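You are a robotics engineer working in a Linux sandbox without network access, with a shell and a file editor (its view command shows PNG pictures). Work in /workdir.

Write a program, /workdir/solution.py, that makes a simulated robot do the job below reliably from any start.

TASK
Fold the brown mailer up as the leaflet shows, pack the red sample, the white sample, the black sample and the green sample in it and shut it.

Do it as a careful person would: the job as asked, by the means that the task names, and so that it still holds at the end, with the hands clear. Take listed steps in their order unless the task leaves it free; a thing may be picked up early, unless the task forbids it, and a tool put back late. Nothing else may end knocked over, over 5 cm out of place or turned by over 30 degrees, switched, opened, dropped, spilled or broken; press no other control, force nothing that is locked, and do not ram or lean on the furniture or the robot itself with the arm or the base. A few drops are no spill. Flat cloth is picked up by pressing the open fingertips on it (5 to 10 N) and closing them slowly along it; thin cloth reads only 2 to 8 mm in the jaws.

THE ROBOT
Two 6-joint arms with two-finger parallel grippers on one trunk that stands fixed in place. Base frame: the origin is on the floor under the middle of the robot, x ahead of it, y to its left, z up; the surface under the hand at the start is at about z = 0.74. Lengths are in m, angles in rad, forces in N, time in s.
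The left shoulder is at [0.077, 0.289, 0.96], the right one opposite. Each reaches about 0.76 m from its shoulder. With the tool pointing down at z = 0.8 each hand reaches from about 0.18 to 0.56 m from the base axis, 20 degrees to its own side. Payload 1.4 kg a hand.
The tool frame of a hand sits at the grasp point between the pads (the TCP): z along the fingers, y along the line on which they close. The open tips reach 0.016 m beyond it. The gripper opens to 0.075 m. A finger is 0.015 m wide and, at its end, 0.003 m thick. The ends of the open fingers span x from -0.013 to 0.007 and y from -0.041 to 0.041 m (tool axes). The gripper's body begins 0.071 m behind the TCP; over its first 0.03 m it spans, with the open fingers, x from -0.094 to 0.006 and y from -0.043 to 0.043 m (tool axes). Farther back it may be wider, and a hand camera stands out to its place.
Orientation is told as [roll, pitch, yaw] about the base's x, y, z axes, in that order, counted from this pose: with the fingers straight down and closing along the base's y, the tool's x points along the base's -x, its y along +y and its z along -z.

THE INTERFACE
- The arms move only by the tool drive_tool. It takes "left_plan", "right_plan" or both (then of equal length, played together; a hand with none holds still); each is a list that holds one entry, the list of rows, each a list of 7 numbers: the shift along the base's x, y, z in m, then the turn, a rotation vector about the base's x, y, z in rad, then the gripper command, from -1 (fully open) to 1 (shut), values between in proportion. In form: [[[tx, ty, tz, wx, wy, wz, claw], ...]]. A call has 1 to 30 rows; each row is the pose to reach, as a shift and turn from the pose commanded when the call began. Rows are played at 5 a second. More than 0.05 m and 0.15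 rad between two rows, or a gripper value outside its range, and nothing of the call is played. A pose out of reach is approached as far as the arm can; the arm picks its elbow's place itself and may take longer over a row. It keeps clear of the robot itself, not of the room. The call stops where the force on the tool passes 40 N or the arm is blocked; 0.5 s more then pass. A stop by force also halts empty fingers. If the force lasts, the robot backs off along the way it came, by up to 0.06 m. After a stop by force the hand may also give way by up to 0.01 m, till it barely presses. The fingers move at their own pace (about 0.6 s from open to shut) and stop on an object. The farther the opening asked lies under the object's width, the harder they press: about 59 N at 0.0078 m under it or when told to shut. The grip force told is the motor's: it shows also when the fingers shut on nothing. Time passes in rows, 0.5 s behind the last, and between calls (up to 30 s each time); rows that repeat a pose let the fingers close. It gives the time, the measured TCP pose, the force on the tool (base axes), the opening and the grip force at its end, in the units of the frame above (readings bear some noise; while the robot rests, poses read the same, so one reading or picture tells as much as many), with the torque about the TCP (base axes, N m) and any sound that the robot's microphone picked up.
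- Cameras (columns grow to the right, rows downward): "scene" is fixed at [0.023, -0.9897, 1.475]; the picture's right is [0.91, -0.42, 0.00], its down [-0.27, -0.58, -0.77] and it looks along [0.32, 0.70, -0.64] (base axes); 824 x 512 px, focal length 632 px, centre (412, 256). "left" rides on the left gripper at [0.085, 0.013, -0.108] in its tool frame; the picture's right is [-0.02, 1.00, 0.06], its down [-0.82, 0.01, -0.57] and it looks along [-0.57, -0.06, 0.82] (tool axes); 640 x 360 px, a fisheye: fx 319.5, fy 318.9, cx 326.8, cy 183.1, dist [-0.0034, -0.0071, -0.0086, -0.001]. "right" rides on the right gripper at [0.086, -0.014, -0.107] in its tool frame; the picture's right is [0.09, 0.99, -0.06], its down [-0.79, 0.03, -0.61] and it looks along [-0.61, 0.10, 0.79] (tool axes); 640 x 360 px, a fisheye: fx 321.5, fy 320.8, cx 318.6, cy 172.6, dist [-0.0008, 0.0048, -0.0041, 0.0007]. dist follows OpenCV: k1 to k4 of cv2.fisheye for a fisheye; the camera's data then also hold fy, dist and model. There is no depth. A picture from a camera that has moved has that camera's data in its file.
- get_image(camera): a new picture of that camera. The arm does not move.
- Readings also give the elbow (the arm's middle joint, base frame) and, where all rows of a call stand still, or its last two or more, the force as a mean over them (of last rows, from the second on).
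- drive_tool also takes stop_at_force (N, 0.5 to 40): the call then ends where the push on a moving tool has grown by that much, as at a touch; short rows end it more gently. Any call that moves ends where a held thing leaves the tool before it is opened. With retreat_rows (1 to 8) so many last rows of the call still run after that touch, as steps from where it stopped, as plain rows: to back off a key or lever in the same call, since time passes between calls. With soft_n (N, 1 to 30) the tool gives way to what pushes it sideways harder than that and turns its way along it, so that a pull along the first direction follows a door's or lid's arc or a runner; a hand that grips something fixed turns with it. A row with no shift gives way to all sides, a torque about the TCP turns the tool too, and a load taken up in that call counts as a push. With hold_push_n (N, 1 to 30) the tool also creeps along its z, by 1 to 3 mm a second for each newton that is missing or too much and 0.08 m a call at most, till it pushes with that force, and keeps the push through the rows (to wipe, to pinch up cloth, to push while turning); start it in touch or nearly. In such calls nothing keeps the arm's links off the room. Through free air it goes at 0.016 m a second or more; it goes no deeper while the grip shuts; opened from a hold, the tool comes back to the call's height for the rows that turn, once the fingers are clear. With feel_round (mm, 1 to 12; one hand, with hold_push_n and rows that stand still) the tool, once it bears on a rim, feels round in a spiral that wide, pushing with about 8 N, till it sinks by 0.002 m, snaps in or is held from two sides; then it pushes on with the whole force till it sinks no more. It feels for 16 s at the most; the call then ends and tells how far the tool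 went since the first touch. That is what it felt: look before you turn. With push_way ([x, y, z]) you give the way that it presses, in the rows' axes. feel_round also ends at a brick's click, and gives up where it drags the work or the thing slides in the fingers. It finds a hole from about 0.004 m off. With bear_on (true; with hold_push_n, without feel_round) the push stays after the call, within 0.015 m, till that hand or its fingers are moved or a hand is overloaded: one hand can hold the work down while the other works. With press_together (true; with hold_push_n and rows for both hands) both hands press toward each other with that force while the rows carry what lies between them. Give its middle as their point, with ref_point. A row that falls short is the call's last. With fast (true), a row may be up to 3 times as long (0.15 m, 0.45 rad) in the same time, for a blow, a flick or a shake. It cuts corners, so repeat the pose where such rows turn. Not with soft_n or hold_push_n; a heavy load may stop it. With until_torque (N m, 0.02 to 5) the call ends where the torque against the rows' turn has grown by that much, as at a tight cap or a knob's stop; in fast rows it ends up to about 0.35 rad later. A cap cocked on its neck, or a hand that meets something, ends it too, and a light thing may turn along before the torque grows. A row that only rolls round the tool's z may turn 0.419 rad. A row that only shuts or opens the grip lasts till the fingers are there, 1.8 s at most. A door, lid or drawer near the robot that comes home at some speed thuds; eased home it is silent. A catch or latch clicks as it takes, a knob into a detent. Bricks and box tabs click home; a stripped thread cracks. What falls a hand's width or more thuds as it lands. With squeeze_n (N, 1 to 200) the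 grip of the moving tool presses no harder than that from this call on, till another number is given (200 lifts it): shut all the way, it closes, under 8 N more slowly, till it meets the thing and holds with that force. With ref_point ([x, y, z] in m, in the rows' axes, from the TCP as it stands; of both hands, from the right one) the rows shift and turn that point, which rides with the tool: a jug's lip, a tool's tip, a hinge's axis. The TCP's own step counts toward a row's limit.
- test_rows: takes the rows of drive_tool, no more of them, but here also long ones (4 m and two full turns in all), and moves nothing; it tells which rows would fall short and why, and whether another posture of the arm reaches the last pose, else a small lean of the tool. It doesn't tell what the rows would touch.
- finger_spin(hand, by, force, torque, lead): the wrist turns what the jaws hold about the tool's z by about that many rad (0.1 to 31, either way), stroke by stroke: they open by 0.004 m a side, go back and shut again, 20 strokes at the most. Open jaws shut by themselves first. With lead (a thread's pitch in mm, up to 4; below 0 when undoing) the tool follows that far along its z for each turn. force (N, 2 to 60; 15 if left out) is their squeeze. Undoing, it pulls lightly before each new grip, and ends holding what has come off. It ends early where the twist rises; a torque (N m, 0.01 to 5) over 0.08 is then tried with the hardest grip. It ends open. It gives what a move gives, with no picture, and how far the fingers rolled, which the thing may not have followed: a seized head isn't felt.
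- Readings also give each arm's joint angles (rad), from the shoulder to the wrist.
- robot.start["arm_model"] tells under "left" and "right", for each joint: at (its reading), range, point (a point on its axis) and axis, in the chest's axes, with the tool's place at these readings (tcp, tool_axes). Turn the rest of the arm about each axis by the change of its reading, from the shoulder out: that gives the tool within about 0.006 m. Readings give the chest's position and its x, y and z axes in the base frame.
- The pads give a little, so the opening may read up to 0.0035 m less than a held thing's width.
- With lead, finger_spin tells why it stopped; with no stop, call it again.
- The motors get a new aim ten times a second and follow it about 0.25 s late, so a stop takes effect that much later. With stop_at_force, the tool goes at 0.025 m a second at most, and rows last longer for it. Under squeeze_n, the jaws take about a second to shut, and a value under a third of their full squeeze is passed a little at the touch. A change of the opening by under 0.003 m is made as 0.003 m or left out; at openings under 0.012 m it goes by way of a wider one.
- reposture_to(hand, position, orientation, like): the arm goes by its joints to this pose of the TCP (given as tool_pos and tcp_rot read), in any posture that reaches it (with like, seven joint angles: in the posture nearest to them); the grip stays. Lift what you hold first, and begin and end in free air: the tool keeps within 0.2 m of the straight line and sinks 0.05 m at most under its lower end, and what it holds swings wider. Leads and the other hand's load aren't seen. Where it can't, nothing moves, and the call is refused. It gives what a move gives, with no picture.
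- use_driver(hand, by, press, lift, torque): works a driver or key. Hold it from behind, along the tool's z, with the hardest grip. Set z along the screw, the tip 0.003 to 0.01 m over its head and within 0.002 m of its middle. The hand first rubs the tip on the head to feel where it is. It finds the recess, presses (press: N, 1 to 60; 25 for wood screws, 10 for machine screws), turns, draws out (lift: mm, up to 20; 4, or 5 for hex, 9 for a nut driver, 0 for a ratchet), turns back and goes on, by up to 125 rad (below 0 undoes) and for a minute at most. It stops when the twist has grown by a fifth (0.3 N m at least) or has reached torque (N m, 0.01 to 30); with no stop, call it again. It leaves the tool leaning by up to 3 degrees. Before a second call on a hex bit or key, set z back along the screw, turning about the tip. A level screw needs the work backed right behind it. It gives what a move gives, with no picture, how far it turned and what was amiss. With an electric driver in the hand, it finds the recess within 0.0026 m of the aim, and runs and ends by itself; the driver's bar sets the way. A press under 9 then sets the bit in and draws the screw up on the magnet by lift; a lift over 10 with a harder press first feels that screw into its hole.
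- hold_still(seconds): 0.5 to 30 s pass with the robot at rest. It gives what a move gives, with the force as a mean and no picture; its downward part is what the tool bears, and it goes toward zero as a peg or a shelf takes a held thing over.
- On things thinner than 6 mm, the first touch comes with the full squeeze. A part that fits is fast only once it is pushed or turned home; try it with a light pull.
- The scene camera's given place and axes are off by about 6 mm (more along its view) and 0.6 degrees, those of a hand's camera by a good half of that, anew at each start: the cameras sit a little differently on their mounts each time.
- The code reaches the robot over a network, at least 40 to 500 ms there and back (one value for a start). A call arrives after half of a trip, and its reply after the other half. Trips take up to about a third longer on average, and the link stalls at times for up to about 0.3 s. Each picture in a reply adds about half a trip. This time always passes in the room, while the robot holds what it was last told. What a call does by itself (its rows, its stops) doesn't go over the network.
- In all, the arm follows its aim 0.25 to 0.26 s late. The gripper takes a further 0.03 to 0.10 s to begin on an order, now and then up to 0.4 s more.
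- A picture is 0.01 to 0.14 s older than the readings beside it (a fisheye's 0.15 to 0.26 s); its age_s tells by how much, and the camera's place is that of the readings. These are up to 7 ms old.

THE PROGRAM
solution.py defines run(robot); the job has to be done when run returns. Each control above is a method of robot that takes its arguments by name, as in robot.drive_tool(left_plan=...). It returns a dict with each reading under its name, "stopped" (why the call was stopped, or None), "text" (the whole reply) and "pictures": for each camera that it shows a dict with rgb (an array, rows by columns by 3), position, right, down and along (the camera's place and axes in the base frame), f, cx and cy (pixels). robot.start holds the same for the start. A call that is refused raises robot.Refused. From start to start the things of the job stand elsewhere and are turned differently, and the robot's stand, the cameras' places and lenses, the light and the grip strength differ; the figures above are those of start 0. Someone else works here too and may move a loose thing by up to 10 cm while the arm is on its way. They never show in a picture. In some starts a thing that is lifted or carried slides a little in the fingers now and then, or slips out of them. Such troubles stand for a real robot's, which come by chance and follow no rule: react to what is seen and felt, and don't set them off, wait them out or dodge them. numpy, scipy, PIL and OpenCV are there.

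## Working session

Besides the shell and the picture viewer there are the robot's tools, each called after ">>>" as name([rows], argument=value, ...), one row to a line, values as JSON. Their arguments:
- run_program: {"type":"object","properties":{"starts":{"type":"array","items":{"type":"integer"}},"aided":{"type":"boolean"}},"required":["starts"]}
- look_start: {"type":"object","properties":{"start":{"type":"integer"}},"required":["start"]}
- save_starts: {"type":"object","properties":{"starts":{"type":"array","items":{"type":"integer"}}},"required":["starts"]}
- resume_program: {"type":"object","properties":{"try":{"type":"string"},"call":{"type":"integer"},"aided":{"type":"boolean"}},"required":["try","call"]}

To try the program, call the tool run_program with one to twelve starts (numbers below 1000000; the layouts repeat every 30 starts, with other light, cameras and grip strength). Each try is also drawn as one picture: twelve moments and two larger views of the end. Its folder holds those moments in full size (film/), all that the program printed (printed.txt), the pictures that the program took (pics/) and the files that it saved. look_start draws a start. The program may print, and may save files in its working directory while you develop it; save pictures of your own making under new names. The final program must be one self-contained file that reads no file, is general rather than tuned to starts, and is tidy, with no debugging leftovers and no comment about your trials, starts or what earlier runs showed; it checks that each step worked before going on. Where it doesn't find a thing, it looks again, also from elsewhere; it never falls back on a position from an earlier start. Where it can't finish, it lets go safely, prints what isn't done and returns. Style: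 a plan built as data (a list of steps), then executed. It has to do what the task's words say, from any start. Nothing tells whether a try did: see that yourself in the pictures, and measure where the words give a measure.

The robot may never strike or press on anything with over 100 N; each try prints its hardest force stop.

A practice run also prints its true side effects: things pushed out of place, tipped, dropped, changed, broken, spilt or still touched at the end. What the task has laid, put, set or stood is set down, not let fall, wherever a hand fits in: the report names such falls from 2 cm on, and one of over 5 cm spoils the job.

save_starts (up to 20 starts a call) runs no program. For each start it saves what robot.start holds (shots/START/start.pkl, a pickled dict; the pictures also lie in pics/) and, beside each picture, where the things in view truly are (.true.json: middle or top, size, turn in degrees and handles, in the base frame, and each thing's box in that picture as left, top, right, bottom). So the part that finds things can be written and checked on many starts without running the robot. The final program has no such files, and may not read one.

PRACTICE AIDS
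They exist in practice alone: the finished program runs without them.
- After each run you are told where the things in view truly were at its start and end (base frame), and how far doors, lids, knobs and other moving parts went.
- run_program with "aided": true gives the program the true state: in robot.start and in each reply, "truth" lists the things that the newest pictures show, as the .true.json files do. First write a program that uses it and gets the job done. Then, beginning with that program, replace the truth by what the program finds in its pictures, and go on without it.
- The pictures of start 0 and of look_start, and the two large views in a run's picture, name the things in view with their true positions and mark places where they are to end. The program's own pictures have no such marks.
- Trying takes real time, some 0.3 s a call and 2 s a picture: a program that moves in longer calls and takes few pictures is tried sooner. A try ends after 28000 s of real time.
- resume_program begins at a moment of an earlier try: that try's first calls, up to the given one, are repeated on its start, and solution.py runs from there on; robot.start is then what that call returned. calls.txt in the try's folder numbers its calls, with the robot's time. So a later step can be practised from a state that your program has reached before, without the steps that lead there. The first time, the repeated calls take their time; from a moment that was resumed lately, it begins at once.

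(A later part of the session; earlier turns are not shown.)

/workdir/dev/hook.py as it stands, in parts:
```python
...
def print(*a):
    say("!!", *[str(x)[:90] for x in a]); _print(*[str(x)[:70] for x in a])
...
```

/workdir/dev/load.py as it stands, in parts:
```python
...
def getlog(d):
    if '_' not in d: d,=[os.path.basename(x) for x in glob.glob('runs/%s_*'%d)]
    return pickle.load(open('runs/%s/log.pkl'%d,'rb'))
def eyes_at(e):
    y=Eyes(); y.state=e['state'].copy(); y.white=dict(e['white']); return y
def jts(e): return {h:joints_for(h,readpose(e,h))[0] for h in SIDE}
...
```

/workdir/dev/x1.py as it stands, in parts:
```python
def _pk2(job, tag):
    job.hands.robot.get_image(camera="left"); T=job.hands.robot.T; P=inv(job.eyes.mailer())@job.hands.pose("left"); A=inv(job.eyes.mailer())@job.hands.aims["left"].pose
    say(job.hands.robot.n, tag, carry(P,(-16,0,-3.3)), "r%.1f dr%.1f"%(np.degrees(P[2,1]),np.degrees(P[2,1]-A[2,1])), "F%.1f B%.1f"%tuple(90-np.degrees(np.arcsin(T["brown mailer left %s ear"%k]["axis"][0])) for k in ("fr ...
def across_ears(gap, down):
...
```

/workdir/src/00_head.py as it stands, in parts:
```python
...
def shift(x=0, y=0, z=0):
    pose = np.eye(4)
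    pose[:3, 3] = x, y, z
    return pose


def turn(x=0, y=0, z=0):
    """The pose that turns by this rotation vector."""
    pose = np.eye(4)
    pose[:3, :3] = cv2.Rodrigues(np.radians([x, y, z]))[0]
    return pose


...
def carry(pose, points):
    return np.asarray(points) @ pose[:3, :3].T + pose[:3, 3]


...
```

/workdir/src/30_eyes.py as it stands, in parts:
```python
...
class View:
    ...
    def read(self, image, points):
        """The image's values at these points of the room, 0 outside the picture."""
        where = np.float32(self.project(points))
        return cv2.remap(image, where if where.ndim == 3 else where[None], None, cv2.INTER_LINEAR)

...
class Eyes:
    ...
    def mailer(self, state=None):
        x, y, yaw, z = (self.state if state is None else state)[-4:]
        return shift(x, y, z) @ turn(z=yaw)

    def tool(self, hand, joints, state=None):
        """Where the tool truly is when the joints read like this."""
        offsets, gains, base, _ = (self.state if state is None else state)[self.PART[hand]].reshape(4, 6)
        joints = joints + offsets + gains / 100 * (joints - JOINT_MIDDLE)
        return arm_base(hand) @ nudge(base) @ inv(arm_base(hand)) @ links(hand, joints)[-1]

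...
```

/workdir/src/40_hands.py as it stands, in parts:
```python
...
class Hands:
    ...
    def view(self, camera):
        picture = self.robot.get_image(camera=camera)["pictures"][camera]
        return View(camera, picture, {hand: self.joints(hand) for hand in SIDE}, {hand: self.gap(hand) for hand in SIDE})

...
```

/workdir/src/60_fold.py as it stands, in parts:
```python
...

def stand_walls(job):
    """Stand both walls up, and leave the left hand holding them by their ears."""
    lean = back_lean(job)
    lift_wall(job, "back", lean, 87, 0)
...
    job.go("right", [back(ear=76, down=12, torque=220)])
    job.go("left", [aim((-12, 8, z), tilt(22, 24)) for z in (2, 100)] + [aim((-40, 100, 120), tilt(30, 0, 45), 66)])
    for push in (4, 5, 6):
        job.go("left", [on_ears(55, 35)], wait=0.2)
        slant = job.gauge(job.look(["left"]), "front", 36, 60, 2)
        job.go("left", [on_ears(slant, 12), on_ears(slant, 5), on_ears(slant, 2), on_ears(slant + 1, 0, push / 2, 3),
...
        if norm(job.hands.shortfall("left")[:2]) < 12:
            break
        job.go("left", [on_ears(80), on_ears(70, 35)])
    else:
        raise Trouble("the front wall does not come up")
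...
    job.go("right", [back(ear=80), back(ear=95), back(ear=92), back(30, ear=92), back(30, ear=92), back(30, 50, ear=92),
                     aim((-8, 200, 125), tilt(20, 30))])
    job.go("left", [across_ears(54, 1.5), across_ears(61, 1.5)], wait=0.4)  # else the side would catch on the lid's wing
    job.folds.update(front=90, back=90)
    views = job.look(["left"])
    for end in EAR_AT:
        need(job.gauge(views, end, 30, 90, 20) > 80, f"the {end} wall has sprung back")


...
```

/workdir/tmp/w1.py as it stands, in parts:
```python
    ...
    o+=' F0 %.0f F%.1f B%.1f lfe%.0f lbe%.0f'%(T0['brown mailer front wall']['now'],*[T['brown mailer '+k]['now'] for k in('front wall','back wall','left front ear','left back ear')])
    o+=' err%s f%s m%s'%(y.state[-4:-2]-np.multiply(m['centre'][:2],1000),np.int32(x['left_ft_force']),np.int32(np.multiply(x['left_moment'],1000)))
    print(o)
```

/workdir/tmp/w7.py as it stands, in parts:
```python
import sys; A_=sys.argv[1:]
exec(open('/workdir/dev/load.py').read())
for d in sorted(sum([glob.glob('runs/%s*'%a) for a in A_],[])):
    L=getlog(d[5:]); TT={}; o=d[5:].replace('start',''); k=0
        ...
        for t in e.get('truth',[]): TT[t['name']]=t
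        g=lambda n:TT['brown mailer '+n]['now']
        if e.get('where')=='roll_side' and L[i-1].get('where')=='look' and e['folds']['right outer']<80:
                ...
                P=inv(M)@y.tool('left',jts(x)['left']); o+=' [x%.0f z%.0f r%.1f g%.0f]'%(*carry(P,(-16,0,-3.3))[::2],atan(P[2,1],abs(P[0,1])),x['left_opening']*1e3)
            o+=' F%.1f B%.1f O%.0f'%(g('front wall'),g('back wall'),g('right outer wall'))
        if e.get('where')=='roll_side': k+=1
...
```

```bash
cd /workdir && cat > tmp/w8.py <<'EOF'
import sys; A_=sys.argv[1:]
exec(open('/workdir/dev/load.py').read())
for d in sorted(sum([glob.glob('runs/%s*'%a) for a in A_],[])):
    L=getlog(d[5:]); TT={}
    for i,e in enumerate(L):
        if e.get('where')=='stand_walls' and L[i-1]['call']=='get_image':
            g=lambda n:TT['brown mailer '+n]['now']; y=eyes_at(e); M=TT['brown mailer']; M=shift(*np.multiply(M['centre'],1e3))@turn(z=M['yaw']+90)
            P=y.tool('left',jts(e)['left']); P0=y.tool('left',jts(L[i-2])['left'])
            print(d[5:].replace('start',''),'est-true',carry(inv(M)@y.mailer(),(0,100,0))-(0,100,0),'slant %d/%.0f'%(e['folds']['front'],g('front wall')),'B%.0f'%g('back wall'),'ears %.0f %.0f'%(g('left front ear'),g('left back ear')),'end',carry(inv(y.mailer())@P,(-16,0,-3.3)),np.int32(e['left_ft_force']),'j6 %.0f'%jts(e)['left'][5],{t['name'][13:]:round(t['now']) for t in e['truth'] if 'left' in t['name'] and 'ear' in t['name']}); break
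        for t in e.get('truth',[]): TT[t['name']]=t
EOF
python tmp/w8.py 090 085_start{30,31,36,50,55,63,64,83}
```

```text
085_30 est-true [ 0.3 -0.9  0.7] slant 46/44 B89 ears 90 87 end [ 2.6 99.  60.5] [ 0  0 12] j6 -108 {'left back ear': 87, 'left front ear': 96}
085_31 est-true [-5.1  3.3  0.6] slant 48/44 B88 ears 90 89 end [ 7.6 99.9 60.9] [ 0 -2 12] j6 -95 {'left back ear': 89, 'left front ear': 94}
085_36 est-true [-1.8 -0.4  0.9] slant 42/44 B89 ears 90 90 end [ 0.2 98.8 59.9] [ 0  0 14] j6 -105 {'left front ear': 97, 'left back ear': 90}
085_50 est-true [ 0.2 -0.2  2.5] slant 46/46 B89 ears 90 89 end [ 1.5 98.8 60.4] [ 0 -2 12] j6 -106 {'left front ear': 98, 'left back ear': 91}
085_55 est-true [ 0.3 -0.8  3.1] slant 44/43 B88 ears 90 89 end [ 1.  99.7 60.3] [ 1  0 12] j6 -97 {'left back ear': 90, 'left front ear': 96}
085_63 est-true [-1.8 -1.4  1.4] slant 50/48 B89 ears 90 90 end [ 3.5 99.9 59.9] [ 0 -1 13] j6 -114 {'left back ear': 90, 'left front ear': 95}
085_64 est-true [ 0.7 -1.5  1.8] slant 48/44 B89 ears 90 90 end [  5.4 100.1  61.6] [ 0 -1 13] j6 -96 {'left back ear': 90, 'left front ear': 95}
085_83 est-true [-1.4  1.2  0.9] slant 44/44 B88 ears 90 95 end [ 1.6 99.5 61.3] [-2  0 13] j6 -96 {'left front ear': 98, 'left back ear': 96}
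090_100 est-true [-3.3  1.6 -2. ] slant 50/48 B92 ears 90 90 end [ 3.  99.7 61. ] [ 0  0 15] j6 -110 {'left back ear': 90, 'left front ear': 93}
090_101 est-true [-0.5  1.2  0.2] slant 52/49 B89 ears 90 90 end [  3.8 101.5  61.9] [-1  0 14] j6 -102 {'left back ear': 90, 'left front ear': 93}
090_102 est-true [1.7 0.  1.6] slant 44/44 B89 ears 90 90 end [ -0.1 100.5  59.5] [ 0 -2 12] j6 -106 {'left front ear': 93, 'left back ear': 91}
090_103 est-true [-1.4  3.1  2.8] slant 42/44 B86 ears 90 90 end [-0.1 98.4 61.7] [-4  0 15] j6 -106 {'left front ear': 94, 'left back ear': 94}
090_104 est-true [ 0.  -0.1  1.3] slant 50/46 B89 ears 90 90 end [  5.9 101.4  60.6] [-1  0 14] j6 -97 {'left back ear': 90, 'left front ear': 93}
090_105 est-true [-3.2 -1.5  3.5] slant 52/48 B87 ears 90 90 end [  5.  101.4  60.5] [-1  0 14] j6 -110 {'left back ear': 93, 'left front ear': 90}
090_106 est-true [-1.9 -1.7  0.1] slant 48/44 B92 ears 90 90 end [  5.7 102.9  61. ] [ 0  0 14] j6 -98 {'left back ear': 90, 'left front ear': 92}
090_107 est-true [-0.   0.5  2.2] slant 48/49 B90 ears 90 90 end [ -0.  100.3  59.9] [ 0 -1 14] j6 -105 {'left front ear': 94, 'left back ear': 91}
090_108 est-true [-1.8  1.   2. ] slant 48/46 B90 ears 90 89 end [  2.6 100.2  60. ] [ 0  0 13] j6 -106 {'left back ear': 89, 'left front ear': 95}
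090_109 est-true [-0.6  0.9  0.9] slant 52/48 B88 ears 90 90 end [  6.6 102.4  60.8] [ 0  0 14] j6 -96 {'left back ear': 90, 'left front ear': 92}
090_110 est-true [0.1 1.8 2.5] slant 46/46 B88 ears 90 89 end [  2.3 100.2  60.9] [-3  0 15] j6 -106 {'left back ear': 92, 'left front ear': 88}
090_111 est-true [0.6 0.3 1.3] slant 50/45 B89 ears 90 88 end [  7.5 102.5  61.8] [ 0  0 15] j6 -94 {'left back ear': 88, 'left front ear': 91}
```

```bash
cd /workdir; cat src/60_fold.py
```

```text
# ---------------------------------------------------------------- folding the box

EAR_AT = {"front": -90, "back": 82}


def pin(place, attitude, force):
    return [aim((*place, z), attitude, force=(0, 0, -push)) for z, push in ((80, 0), (8, 0), (2, 0), (2, force))]


def pin_blank(job, hand):
    """Hold the blank down with this hand, unless it does so already, and see where it lies."""
    if job.hands.aims[hand].wrench[2] > -20:
        job.visit(LOOKOUT, hands=[OTHER[hand]])
        job.go(hand, pin((0, 30), tilt(25), 24))
        job.locate(job.look([OTHER[hand], "scene"]), lying_flat(job))


def lying_flat(job):
    return [name for name, pose in panel_poses(job.folds).items() if np.allclose(pose, np.eye(4))]


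def round_crease(x, y, z, angle, radius, inward, push=0, down=0, rise=0, lean=0, gap=0, point=(2, -3, 16)):
    """A fingertip on a circle about a crease that runs along x, pushing toward the crease."""
    return aim((x, y + radius * cos(angle), z + radius * sin(angle) + rise), tilt(inward, lean), gap, point,
               (0, -push * cos(angle), -down - push * sin(angle)))


def pry(at, length, inward, follow, top, rise):
    """Push on a flat panel's cut edge, and lift it by friction while the finger tips along with it."""
    path = [at(0, length + 7, inward, rise=height) for height in (60, 25, 10, 3)]
    for out, push, down in ((6, 0, 2), (0, 5, 2.5), (0, 2, 6), (0, 6, 5)):
        path += [at(0, length + out, inward, push, down)] * 3
    path += [at(0, length, inward, 6, 1), at(2, length, inward, 6)]
    return path + [at(angle, length, inward - follow * angle, 6, rise=rise * min(1, angle / 30))
                   for angle in np.linspace(7, top, 6)]


def fold_ear(job, hand, end):
    """Pry an ear off the table, slide under it and fold it right over, so that it springs back to upright."""
    pin_blank(job, OTHER[hand])
    x = EAR_AT[end]
    edge = partial(round_crease, x, 100, -CARD / 2, lean=4 * (end == "back"))

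    def under(angle, radius=44, down=0, point=(2, -3, 16)):
        return round_crease(x, 100, 0, angle, radius, np.interp(angle, (30, 110), (45, 0)), 0, down, 0, x / 8, 0, point)

    job.go(hand, pry(edge, 60, 3, 0.46, 50, 0) + [edge(50, 73, -20), edge(25, 76, 20), under(7, 74, point=(2, 3, 16))])
    job.go(hand, [under(5, 66), under(6, 58), under(8, 50), under(17, 47),
                  *map(under, (35, 60, 85, 110, 135, 152, 161, 166, 169)), under(171, down=1.5), under(172, down=3.5),
                  *[under(174, down=6)] * 3, *map(under, (160, 135, 110)), under(100, 80)])
    job.folds[f"{hand} {end} ear"] = 88


def ear_stands(job, hand, end):
    job.visit(LOOKOUT, hands=[hand])
    return job.gauge(job.look([hand, "scene"]), f"{hand} {end} ear", 0, 104, 8) > 60


def curl_side(job, hand):
    """Bend the end of a side up a little, so that a finger can get under it later."""
    pin_blank(job, OTHER[hand])
    edge = partial(round_crease, -30, 168, -CARD / 2, gap=WIDEST, point=(2, WIDEST / 2, 16))
    job.go(hand, pry(edge, 66, 6, 0.6, 62, 8), wait=1)
    job.go(hand, [edge(62, 80, -31, rise=8), edge(40, 96, 0, rise=40)])
    job.folds[f"{hand} top"] = 8


def side_curls(job, hand):
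    job.visit(LOOKOUT, hands=[hand])
    return job.gauge(job.look([hand, "scene"]), f"{hand} top", 0, 30, 2) > 8


def on_ear(end, wall, lean, gap=0, rise=0, ear=88, down=0, torque=0):
    """The fingers on an upright ear of the front or back wall, by which they turn that wall."""
    way, reach, height = (1, 48, 35) if end == "back" else (-1, 28, 42)
    bend = turn(y=-way * wall) @ turn(x=ear - 90)
    return aim(carry(shift(64 * way, 100) @ bend, (reach * way, 0, height)), bend @ tilt(0, lean), gap, (0, 0, 4 + rise),
               (0, 0, -down), (0, -way * torque, 0))


# The hand's lean against the wall, the angle to bend the wall to, and the seconds there.
FRONT_STROKES = [(10, 40, 2), (38, 68, 2), (60, 88, 8)]
HOLDING_LEAN = -35


def kept(end, angle, seconds):
    """The angle that a wall keeps after it was held at this one. The lid weighs on the back wall."""
    return (angle - (8 if end == "front" else 20)) * np.interp(seconds, (2, 8), (0.58, 0.63))


def ear_pose(job, end, wall, lean):
    return placed(job.eyes.mailer(), on_ear(end, wall, lean), SIDE["right"]).pose


def joint_margin(job, end, wall, lean):
    return job.eyes.joints("right", ear_pose(job, end, wall, lean))[1]


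def back_lean(job):
    """The least lean against the back wall with which the hand reaches its ear."""
    wall = job.folds["back"]
    stretch = sum(joint_margin(job, "back", wall, more - wall) < 4 for more in range(-3, 20))
    return max(stretch - 3 - wall, HOLDING_LEAN)


def lift_wall(job, end, lean, top, seconds):
    start = job.folds[end]
    at = partial(on_ear, end, lean=lean)
    ear = 76 if end == "back" else 72
    job.go("right", [on_ear(end, start, lean + 7 * (end == "back"), 30, 45), at(start, gap=30)] + [at(start)] * 3)
    job.holds_card("right", f"{end} ear")
    job.go("right", [at(start + (top - start) * share, ear=88 + (ear - 88) * min(1, 1.5 * share), down=3, torque=220)
                     for share in np.linspace(0.1, 1, 5)], wait=seconds)


def crease_wall(job, end, lean, top, seconds):
    lift_wall(job, end, lean, top, seconds)
    rest = job.folds[end] = kept(end, top, seconds)
    at = partial(on_ear, end, rest, lean)
    job.go("right", [on_ear(end, (top + rest) / 2, lean, ear=82), at(), at(30), at(30), at(30, 30)])


def crease_walls(job):
    """Bend the front and back walls up by their right ears, in strokes that the arm has room for."""
    job.go("right", [aim((-90, 120, 120), gap=30)])
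    for lean, top, seconds in FRONT_STROKES:
        if job.folds["front"] < kept("front", top, seconds) - 8:
            poses = [ear_pose(job, "front", job.folds["front"], lean - less) for less in range(15)]
            lean -= sum(job.eyes.before_trunk("right", pose, 30) < -2 for pose in poses)
            top -= sum(joint_margin(job, "front", top - less, lean) < 4 for less in range(10))
            crease_wall(job, "front", lean, top, seconds)
    for _ in range(4):
        lean = back_lean(job)
        if lean > HOLDING_LEAN + 1:
            crease_wall(job, "back", lean, min(62 - lean, 86), 3)


def on_ears(wall, rise=0, push=0, down=0):
    """The slanting edge of one open finger on the front ear."""
    place = carry(shift(-64, 100, rise) @ turn(y=wall), (-58, 0, 26))
    return aim(place, tilt(42, 0, 90), 66, (-16, 36.5, -3.3), (push, 0, -down))


def across_ears(gap, push=0):
    """The slanting edges of both fingers on the ears of the upright walls, which follow the gap by friction."""
    return aim((0, 100, 58), tilt(42, 0, 90), gap, (-16, 0, -3.3), (push, 0, -20))


def stand_walls(job):
    """Stand both walls up, and leave the left hand holding them by their ears."""
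    lean = back_lean(job)
    lift_wall(job, "back", lean, 87, 0)
    back = partial(on_ear, "back", 87, lean)
    job.go("right", [back(ear=76, down=12, torque=220)])
    job.go("left", [aim((-12, 8, z), tilt(22, 24)) for z in (2, 100)] + [aim((-40, 100, 120), tilt(30, 0, 45), 66)])
    for push in (4, 5, 6):
        job.go("left", [on_ears(55, 35)], wait=0.2)
        slant = job.gauge(job.look(["left"]), "front", 36, 60, 2)
        job.go("left", [on_ears(slant, 12), on_ears(slant, 5), on_ears(slant, 2), on_ears(slant + 1, 0, push / 2, 3),
                        on_ears(slant + 4, 0, push, 6), on_ears(slant + 16, 0, push, 9), on_ears(78, 0, push - 1, 11),
                        on_ears(86, 0, 1.5, 13), on_ears(90, 0, 0, 14)], wait=0.4)
        if norm(job.hands.shortfall("left")[:2]) < 12:
            break
        job.go("left", [on_ears(80), on_ears(70, 35)])
    else:
        raise Trouble("the front wall does not come up")
    job.go("left", [across_ears(66), across_ears(60), across_ears(54)], wait=0.4)
    job.go("right", [back(ear=80), back(ear=95), back(ear=92), back(30, ear=92), back(30, ear=92), back(30, 50, ear=92),
                     aim((-8, 200, 125), tilt(20, 30))])
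    job.go("left", [across_ears(54, 1.5), across_ears(61, 1.5)], wait=0.4)  # else the side would catch on the lid's wing
    job.folds.update(front=90, back=90)
    views = job.look(["left"])
    for end in EAR_AT:
        need(job.gauge(views, end, 30, 90, 20) > 80, f"the {end} wall has sprung back")


def astride(gap, z, y=99.7, down=0, x=22):
    """The fingers on both faces of a side. They slant, so that the palm meets its top as they near the floor."""
    return aim((x, y, z), tilt(0, 44), gap, force=(0, 0, -down), contact=(6, 0, -50))


def pushing(y, z, inward, lean, gap=0, force=(0, 0, 0)):
    """The tip of the inner finger at a place beside or over a side."""
    return aim((-8, y, z), tilt(inward) @ tilt(0, lean), gap, (2, -gap / 2 - 2, 15), force)


def raising(angle, radius, *rest):
    return pushing(103 + radius * cos(angle) + 2 * sin(angle), radius * sin(angle) - 2 * cos(angle), *rest)


def rolling(angle, radius, gap, push=2):
    return pushing(98 + radius * cos(angle) + 2 * sin(angle), 65 + radius * sin(angle) - 2 * cos(angle), 0, 27, gap,
                   (0, -push * sin(angle), push * cos(angle)))


def side_folds(hand, *angles):
    return {f"{hand} {part}": angle for part, angle in zip(("outer", "top", "inner"), angles)}


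def roll_side(job, hand):
    """Raise a side, roll it over the ears, pinch it flat and press its tabs home."""
    path = [pushing(*row, 10) for row in ((244, 110, 12), (243, 18, 12), (242, 10, 14), (240, 7, 16), (230, 7, 22),
                                          (220, 7, 26))]
    path += [raising(*row) for row in ((18.5, 113, 28, 10), (40, 105, 32, 20), (65, 98, 25, 27, 20),
                                       (80, 102, 15, 27, 45), (92, 106, 8, 27, 70))]
    job.go(hand, path + [rolling(115, 42, 75), rolling(140, 42, 75), rolling(160, 42, 75), rolling(180, 44, 72)])
    job.go(hand, [rolling(200, 46, 65), rolling(220, 48, 52), rolling(235, 52, 42, 0),
                  astride(36, 16, 88, 2), astride(34, 10, 90, 5)], wait=0.4)
    job.hands.heard = ""
    for press in (13, 16, 18, 18):
        job.go(hand, [astride(0, 11, down=2)], wait=1)
        if 5 < job.hands.gap(hand) < 16:
            job.go(hand, [astride(0, 11, down=2)] * 4 + [astride(0, 7, down=6), astride(0, 7, down=press)], wait=0.8,
                   squeeze=7)
            if "click" in job.hands.heard:
                break
        job.go(hand, [astride(0, 9), *[astride(22, 9, 95)] * 2, astride(22, 9, 95, 5)], wait=0.4, squeeze=FULL_SQUEEZE)
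    else:
        job.go(hand, [rolling(*row, 0) for row in ((235, 52, 42), (220, 48, 52), (200, 46, 65), (180, 44, 75), (130, 60, 75))])
        raise Trouble(f"the tabs of the {hand} side have not clicked home")
    job.folds.update(side_folds(hand, 90, 90, 90))
    leave_side(job, hand)


def leave_side(job, hand):
    job.go(hand, [astride(0, 8, down=2), *[astride(30, 8, 97)] * 2, astride(30, 85, 97)], squeeze=FULL_SQUEEZE)


def lock_first_side(job):
    need(job.folds["right inner"] < 45, "the right side has sprung back half rolled")
    job.visit(LOOKOUT)
    job.go("left", pin((-12, 8), tilt(22, 24), 15))
    crease_walls(job)
    stand_walls(job)
    roll_side(job, "right")
    job.go("left", [on_ears(90), on_ears(90, 30), aim((-20, 180, 120), tilt(22, 10, 45))])


def lock_second_side(job):
    need(job.folds["left inner"] < 45, "the left side has sprung back half rolled")
    if abs(job.eyes.spot[2]) > 9:
        berth_box(job, 2)
    job.go("right", [astride(36, 90), astride(36, 20), astride(36, 12), astride(0, 12)], wait=0.8, squeeze=SQUEEZE)
    job.go("right", [astride(0, 7, down=6), astride(0, 7, down=13)])
    job.hands.squeeze = FULL_SQUEEZE
    roll_side(job, "left")
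    leave_side(job, "right")


def side_stands(hand, job):
    """Tell a locked side from one that lies flat or has sprung half open; the walls spring back with the first."""
    slants = grid((0, 18, 35, 51), (0, 20, 32, 44)) if hand == "right" else [(90, 90)]
    loose = [{**side_folds(hand, *angles), "front": front, "back": back}
             for angles in ((0, 16, 6), (12, 18, 28), (14, 34, 64), (48, 38, 62)) for front, back in slants]
    job.inspect(loose + [{**side_folds(hand, 90, 90, 90), "front": 90, "back": 90}])
    return job.folds[f"{hand} outer"] > 80


def at_berth(job, leeway):
    return all(abs(job.eyes.spot - job.berth) < leeway * np.array([5, 10, 2.5]))


def berth_box(job, leeway=1):
    """Take the box by a side and slide it to where both hands reach its lid."""
    at = partial(astride, x=-14)
    for _ in range(4):
        if at_berth(job, leeway):
            return
        hand = "left" if job.eyes.spot[1] + job.berth[1] > 0 and job.folds["left outer"] > 80 else "right"
        job.visit(HOME, np.eye(4), [OTHER[hand]])
        job.go(hand, [at(40, 100), at(40, 38), at(0, 38)], wait=0.8, squeeze=SQUEEZE)
        job.eyes.state[Eyes.SPOT] = job.berth
        job.go(hand, [at(0, 39)], speed=60, wait=0.2)
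        job.go(hand, [at(40, 38)] * 3 + [at(40, 100)], squeeze=FULL_SQUEEZE)
        job.inspect()
    raise Trouble("the box does not follow the hand")
```

```bash
cd /workdir; cat tmp/w7.py tmp/w8.py; diff <(sed -n '/^def stand_walls/,/^def astride/p' tmp/src_085/60_fold.py) <(sed -n '/^def stand_walls/,/^def astride/p' src/60_fold.py)
```

```text
import sys; A_=sys.argv[1:]
exec(open('/workdir/dev/load.py').read())
for d in sorted(sum([glob.glob('runs/%s*'%a) for a in A_],[])):
    L=getlog(d[5:]); TT={}; o=d[5:].replace('start',''); k=0
    for i,e in enumerate(L):
        for t in e.get('truth',[]): TT[t['name']]=t
        g=lambda n:TT['brown mailer '+n]['now']
        if e.get('where')=='roll_side' and L[i-1].get('where')=='look' and e['folds']['right outer']<80:
            y=eyes_at(e); M=TT['brown mailer']; M=shift(*np.multiply(M['centre'],1e3))@turn(z=M['yaw']+90)
            for x in L[i-5:i-1]:
                P=inv(M)@y.tool('left',jts(x)['left']); o+=' [x%.0f z%.0f r%.1f g%.0f]'%(*carry(P,(-16,0,-3.3))[::2],atan(P[2,1],abs(P[0,1])),x['left_opening']*1e3)
            o+=' F%.1f B%.1f O%.0f'%(g('front wall'),g('back wall'),g('right outer wall'))
        if e.get('where')=='roll_side': k+=1
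        if 'click' in e.get('text',''): o+=' click@%d'%k; k=0
    print(o)
import sys; A_=sys.argv[1:]
exec(open('/workdir/dev/load.py').read())
for d in sorted(sum([glob.glob('runs/%s*'%a) for a in A_],[])):
    L=getlog(d[5:]); TT={}
    for i,e in enumerate(L):
        if e.get('where')=='stand_walls' and L[i-1]['call']=='get_image':
            g=lambda n:TT['brown mailer '+n]['now']; y=eyes_at(e); M=TT['brown mailer']; M=shift(*np.multiply(M['centre'],1e3))@turn(z=M['yaw']+90)
            P=y.tool('left',jts(e)['left']); P0=y.tool('left',jts(L[i-2])['left'])
            print(d[5:].replace('start',''),'est-true',carry(inv(M)@y.mailer(),(0,100,0))-(0,100,0),'slant %d/%.0f'%(e['folds']['front'],g('front wall')),'B%.0f'%g('back wall'),'ears %.0f %.0f'%(g('left front ear'),g('left back ear')),'end',carry(inv(y.mailer())@P,(-16,0,-3.3)),np.int32(e['left_ft_force']),'j6 %.0f'%jts(e)['left'][5],{t['name'][13:]:round(t['now']) for t in e['truth'] if 'left' in t['name'] and 'ear' in t['name']}); break
        for t in e.get('truth',[]): TT[t['name']]=t
3,4c3,5
<     lift_wall(job, "back", -30, 87, 0)
<     back = partial(on_ear, "back", 87, -30)
---
>     lean = back_lean(job)
>     lift_wall(job, "back", lean, 87, 0)
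>     back = partial(on_ear, "back", 87, lean)
11,12c12,13
<                         on_ears(slant + 4, 0, push, 6), on_ears(slant + 16, 0, push - 1, 8), on_ears(78, 0, push - 2, 9),
<                         on_ears(86, 0, 0.5, 11), on_ears(90, 0, 0, 13)], wait=0.4)
---
>                         on_ears(slant + 4, 0, push, 6), on_ears(slant + 16, 0, push, 9), on_ears(78, 0, push - 1, 11),
>                         on_ears(86, 0, 1.5, 13), on_ears(90, 0, 0, 14)], wait=0.4)
18c19
<     job.go("left", [across_ears(66, 20), across_ears(62, 20)], wait=0.4)
---
>     job.go("left", [across_ears(66), across_ears(60), across_ears(54)], wait=0.4)
20a22
>     job.go("left", [across_ears(54, 1.5), across_ears(61, 1.5)], wait=0.4)  # else the side would catch on the lid's wing
27c29
< def astride(gap, z, y=99.7, down=0):
---
> def astride(gap, z, y=99.7, down=0, x=22):
```

```bash
cd /workdir; python tmp/w7.py 085 086 087 088 089 090 2>&1 | cut -c1-220; python tmp/w8.py 090 085 | cut -c1-200
```

```text
Traceback (most recent call last):
  File "/workdir/tmp/w7.py", line 11, in <module>
    P=inv(M)@y.tool('left',jts(x)['left']); o+=' [x%.0f z%.0f r%.1f g%.0f]'%(*carry(P,(-16,0,-3.3))[::2],atan(P[2,1],abs(P[0,1])),x['left_opening']*1e3)
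                           ~~~^^^
  File "<string>", line 27, in jts
  File "<string>", line 6, in readpose
KeyError: 'left_tcp_rot'
085_30 est-true [ 0.3 -0.9  0.7] slant 46/44 B89 ears 90 87 end [ 2.6 99.  60.5] [ 0  0 12] j6 -108 {'left back ear': 87, 'left front ear': 96}
085_31 est-true [-5.1  3.3  0.6] slant 48/44 B88 ears 90 89 end [ 7.6 99.9 60.9] [ 0 -2 12] j6 -95 {'left back ear': 89, 'left front ear': 94}
085_36 est-true [-1.8 -0.4  0.9] slant 42/44 B89 ears 90 90 end [ 0.2 98.8 59.9] [ 0  0 14] j6 -105 {'left front ear': 97, 'left back ear': 90}
085_43 est-true [0.2 4.4 3.8] slant 46/47 B87 ears 90 89 end [-33.3  97.   60.5] [-4  0 17] j6 -106 {'left front ear': 98, 'left back ear': 89}
085_44 est-true [-0.7  1.   2. ] slant 46/43 B89 ears 90 89 end [  4.3 101.5  61.3] [ 0  0 12] j6 -91 {'left back ear': 90, 'left front ear': 92}
085_45 est-true [-0.3 -2.5  2.4] slant 50/49 B87 ears 90 90 end [-31.9  97.2  61.4] [-4  0 17] j6 -106 {'left front ear': 101, 'left back ear': 90}
085_46 est-true [-2.5  4.8  0.1] slant 50/43 B79 ears 90 89 end [-42.8  95.4  60.4] [-6 -1 15] j6 -96 {'left front ear': 104, 'left back ear': 89}
085_50 est-true [ 0.2 -0.2  2.5] slant 46/46 B89 ears 90 89 end [ 1.5 98.8 60.4] [ 0 -2 12] j6 -106 {'left front ear': 98, 'left back ear': 91}
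085_55 est-true [ 0.3 -0.8  3.1] slant 44/43 B88 ears 90 89 end [ 1.  99.7 60.3] [ 1  0 12] j6 -97 {'left back ear': 90, 'left front ear': 96}
085_63 est-true [-1.8 -1.4  1.4] slant 50/48 B89 ears 90 90 end [ 3.5 99.9 59.9] [ 0 -1 13] j6 -114 {'left back ear': 90, 'left front ear': 95}
085_64 est-true [ 0.7 -1.5  1.8] slant 48/44 B89 ears 90 90 end [  5.4 100.1  61.6] [ 0 -1 13] j6 -96 {'left back ear': 90, 'left front ear': 95}
085_83 est-true [-1.4  1.2  0.9] slant 44/44 B88 ears 90 95 end [ 1.6 99.5 61.3] [-2  0 13] j6 -96 {'left front ear': 98, 'left back ear': 96}
090_100 est-true [-3.3  1.6 -2. ] slant 50/48 B92 ears 90 90 end [ 3.  99.7 61. ] [ 0  0 15] j6 -110 {'left back ear': 90, 'left front ear': 93}
090_101 est-true [-0.5  1.2  0.2] slant 52/49 B89 ears 90 90 end [  3.8 101.5  61.9] [-1  0 14] j6 -102 {'left back ear': 90, 'left front ear': 93}
090_102 est-true [1.7 0.  1.6] slant 44/44 B89 ears 90 90 end [ -0.1 100.5  59.5] [ 0 -2 12] j6 -106 {'left front ear': 93, 'left back ear': 91}
090_103 est-true [-1.4  3.1  2.8] slant 42/44 B86 ears 90 90 end [-0.1 98.4 61.7] [-4  0 15] j6 -106 {'left front ear': 94, 'left back ear': 94}
090_104 est-true [ 0.  -0.1  1.3] slant 50/46 B89 ears 90 90 end [  5.9 101.4  60.6] [-1  0 14] j6 -97 {'left back ear': 90, 'left front ear': 93}
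090_105 est-true [-3.2 -1.5  3.5] slant 52/48 B87 ears 90 90 end [  5.  101.4  60.5] [-1  0 14] j6 -110 {'left back ear': 93, 'left front ear': 90}
090_106 est-true [-1.9 -1.7  0.1] slant 48/44 B92 ears 90 90 end [  5.7 102.9  61. ] [ 0  0 14] j6 -98 {'left back ear': 90, 'left front ear': 92}
090_107 est-true [-0.   0.5  2.2] slant 48/49 B90 ears 90 90 end [ -0.  100.3  59.9] [ 0 -1 14] j6 -105 {'left front ear': 94, 'left back ear': 91}
090_108 est-true [-1.8  1.   2. ] slant 48/46 B90 ears 90 89 end [  2.6 100.2  60. ] [ 0  0 13] j6 -106 {'left back ear': 89, 'left front ear': 95}
090_109 est-true [-0.6  0.9  0.9] slant 52/48 B88 ears 90 90 end [  6.6 102.4  60.8] [ 0  0 14] j6 -96 {'left back ear': 90, 'left front ear': 92}
090_110 est-true [0.1 1.8 2.5] slant 46/46 B88 ears 90 89 end [  2.3 100.2  60.9] [-3  0 15] j6 -106 {'left back ear': 92, 'left front ear': 88}
090_111 est-true [0.6 0.3 1.3] slant 50/45 B89 ears 90 88 end [  7.5 102.5  61.8] [ 0  0 15] j6 -94 {'left back ear': 88, 'left front ear': 91}
```

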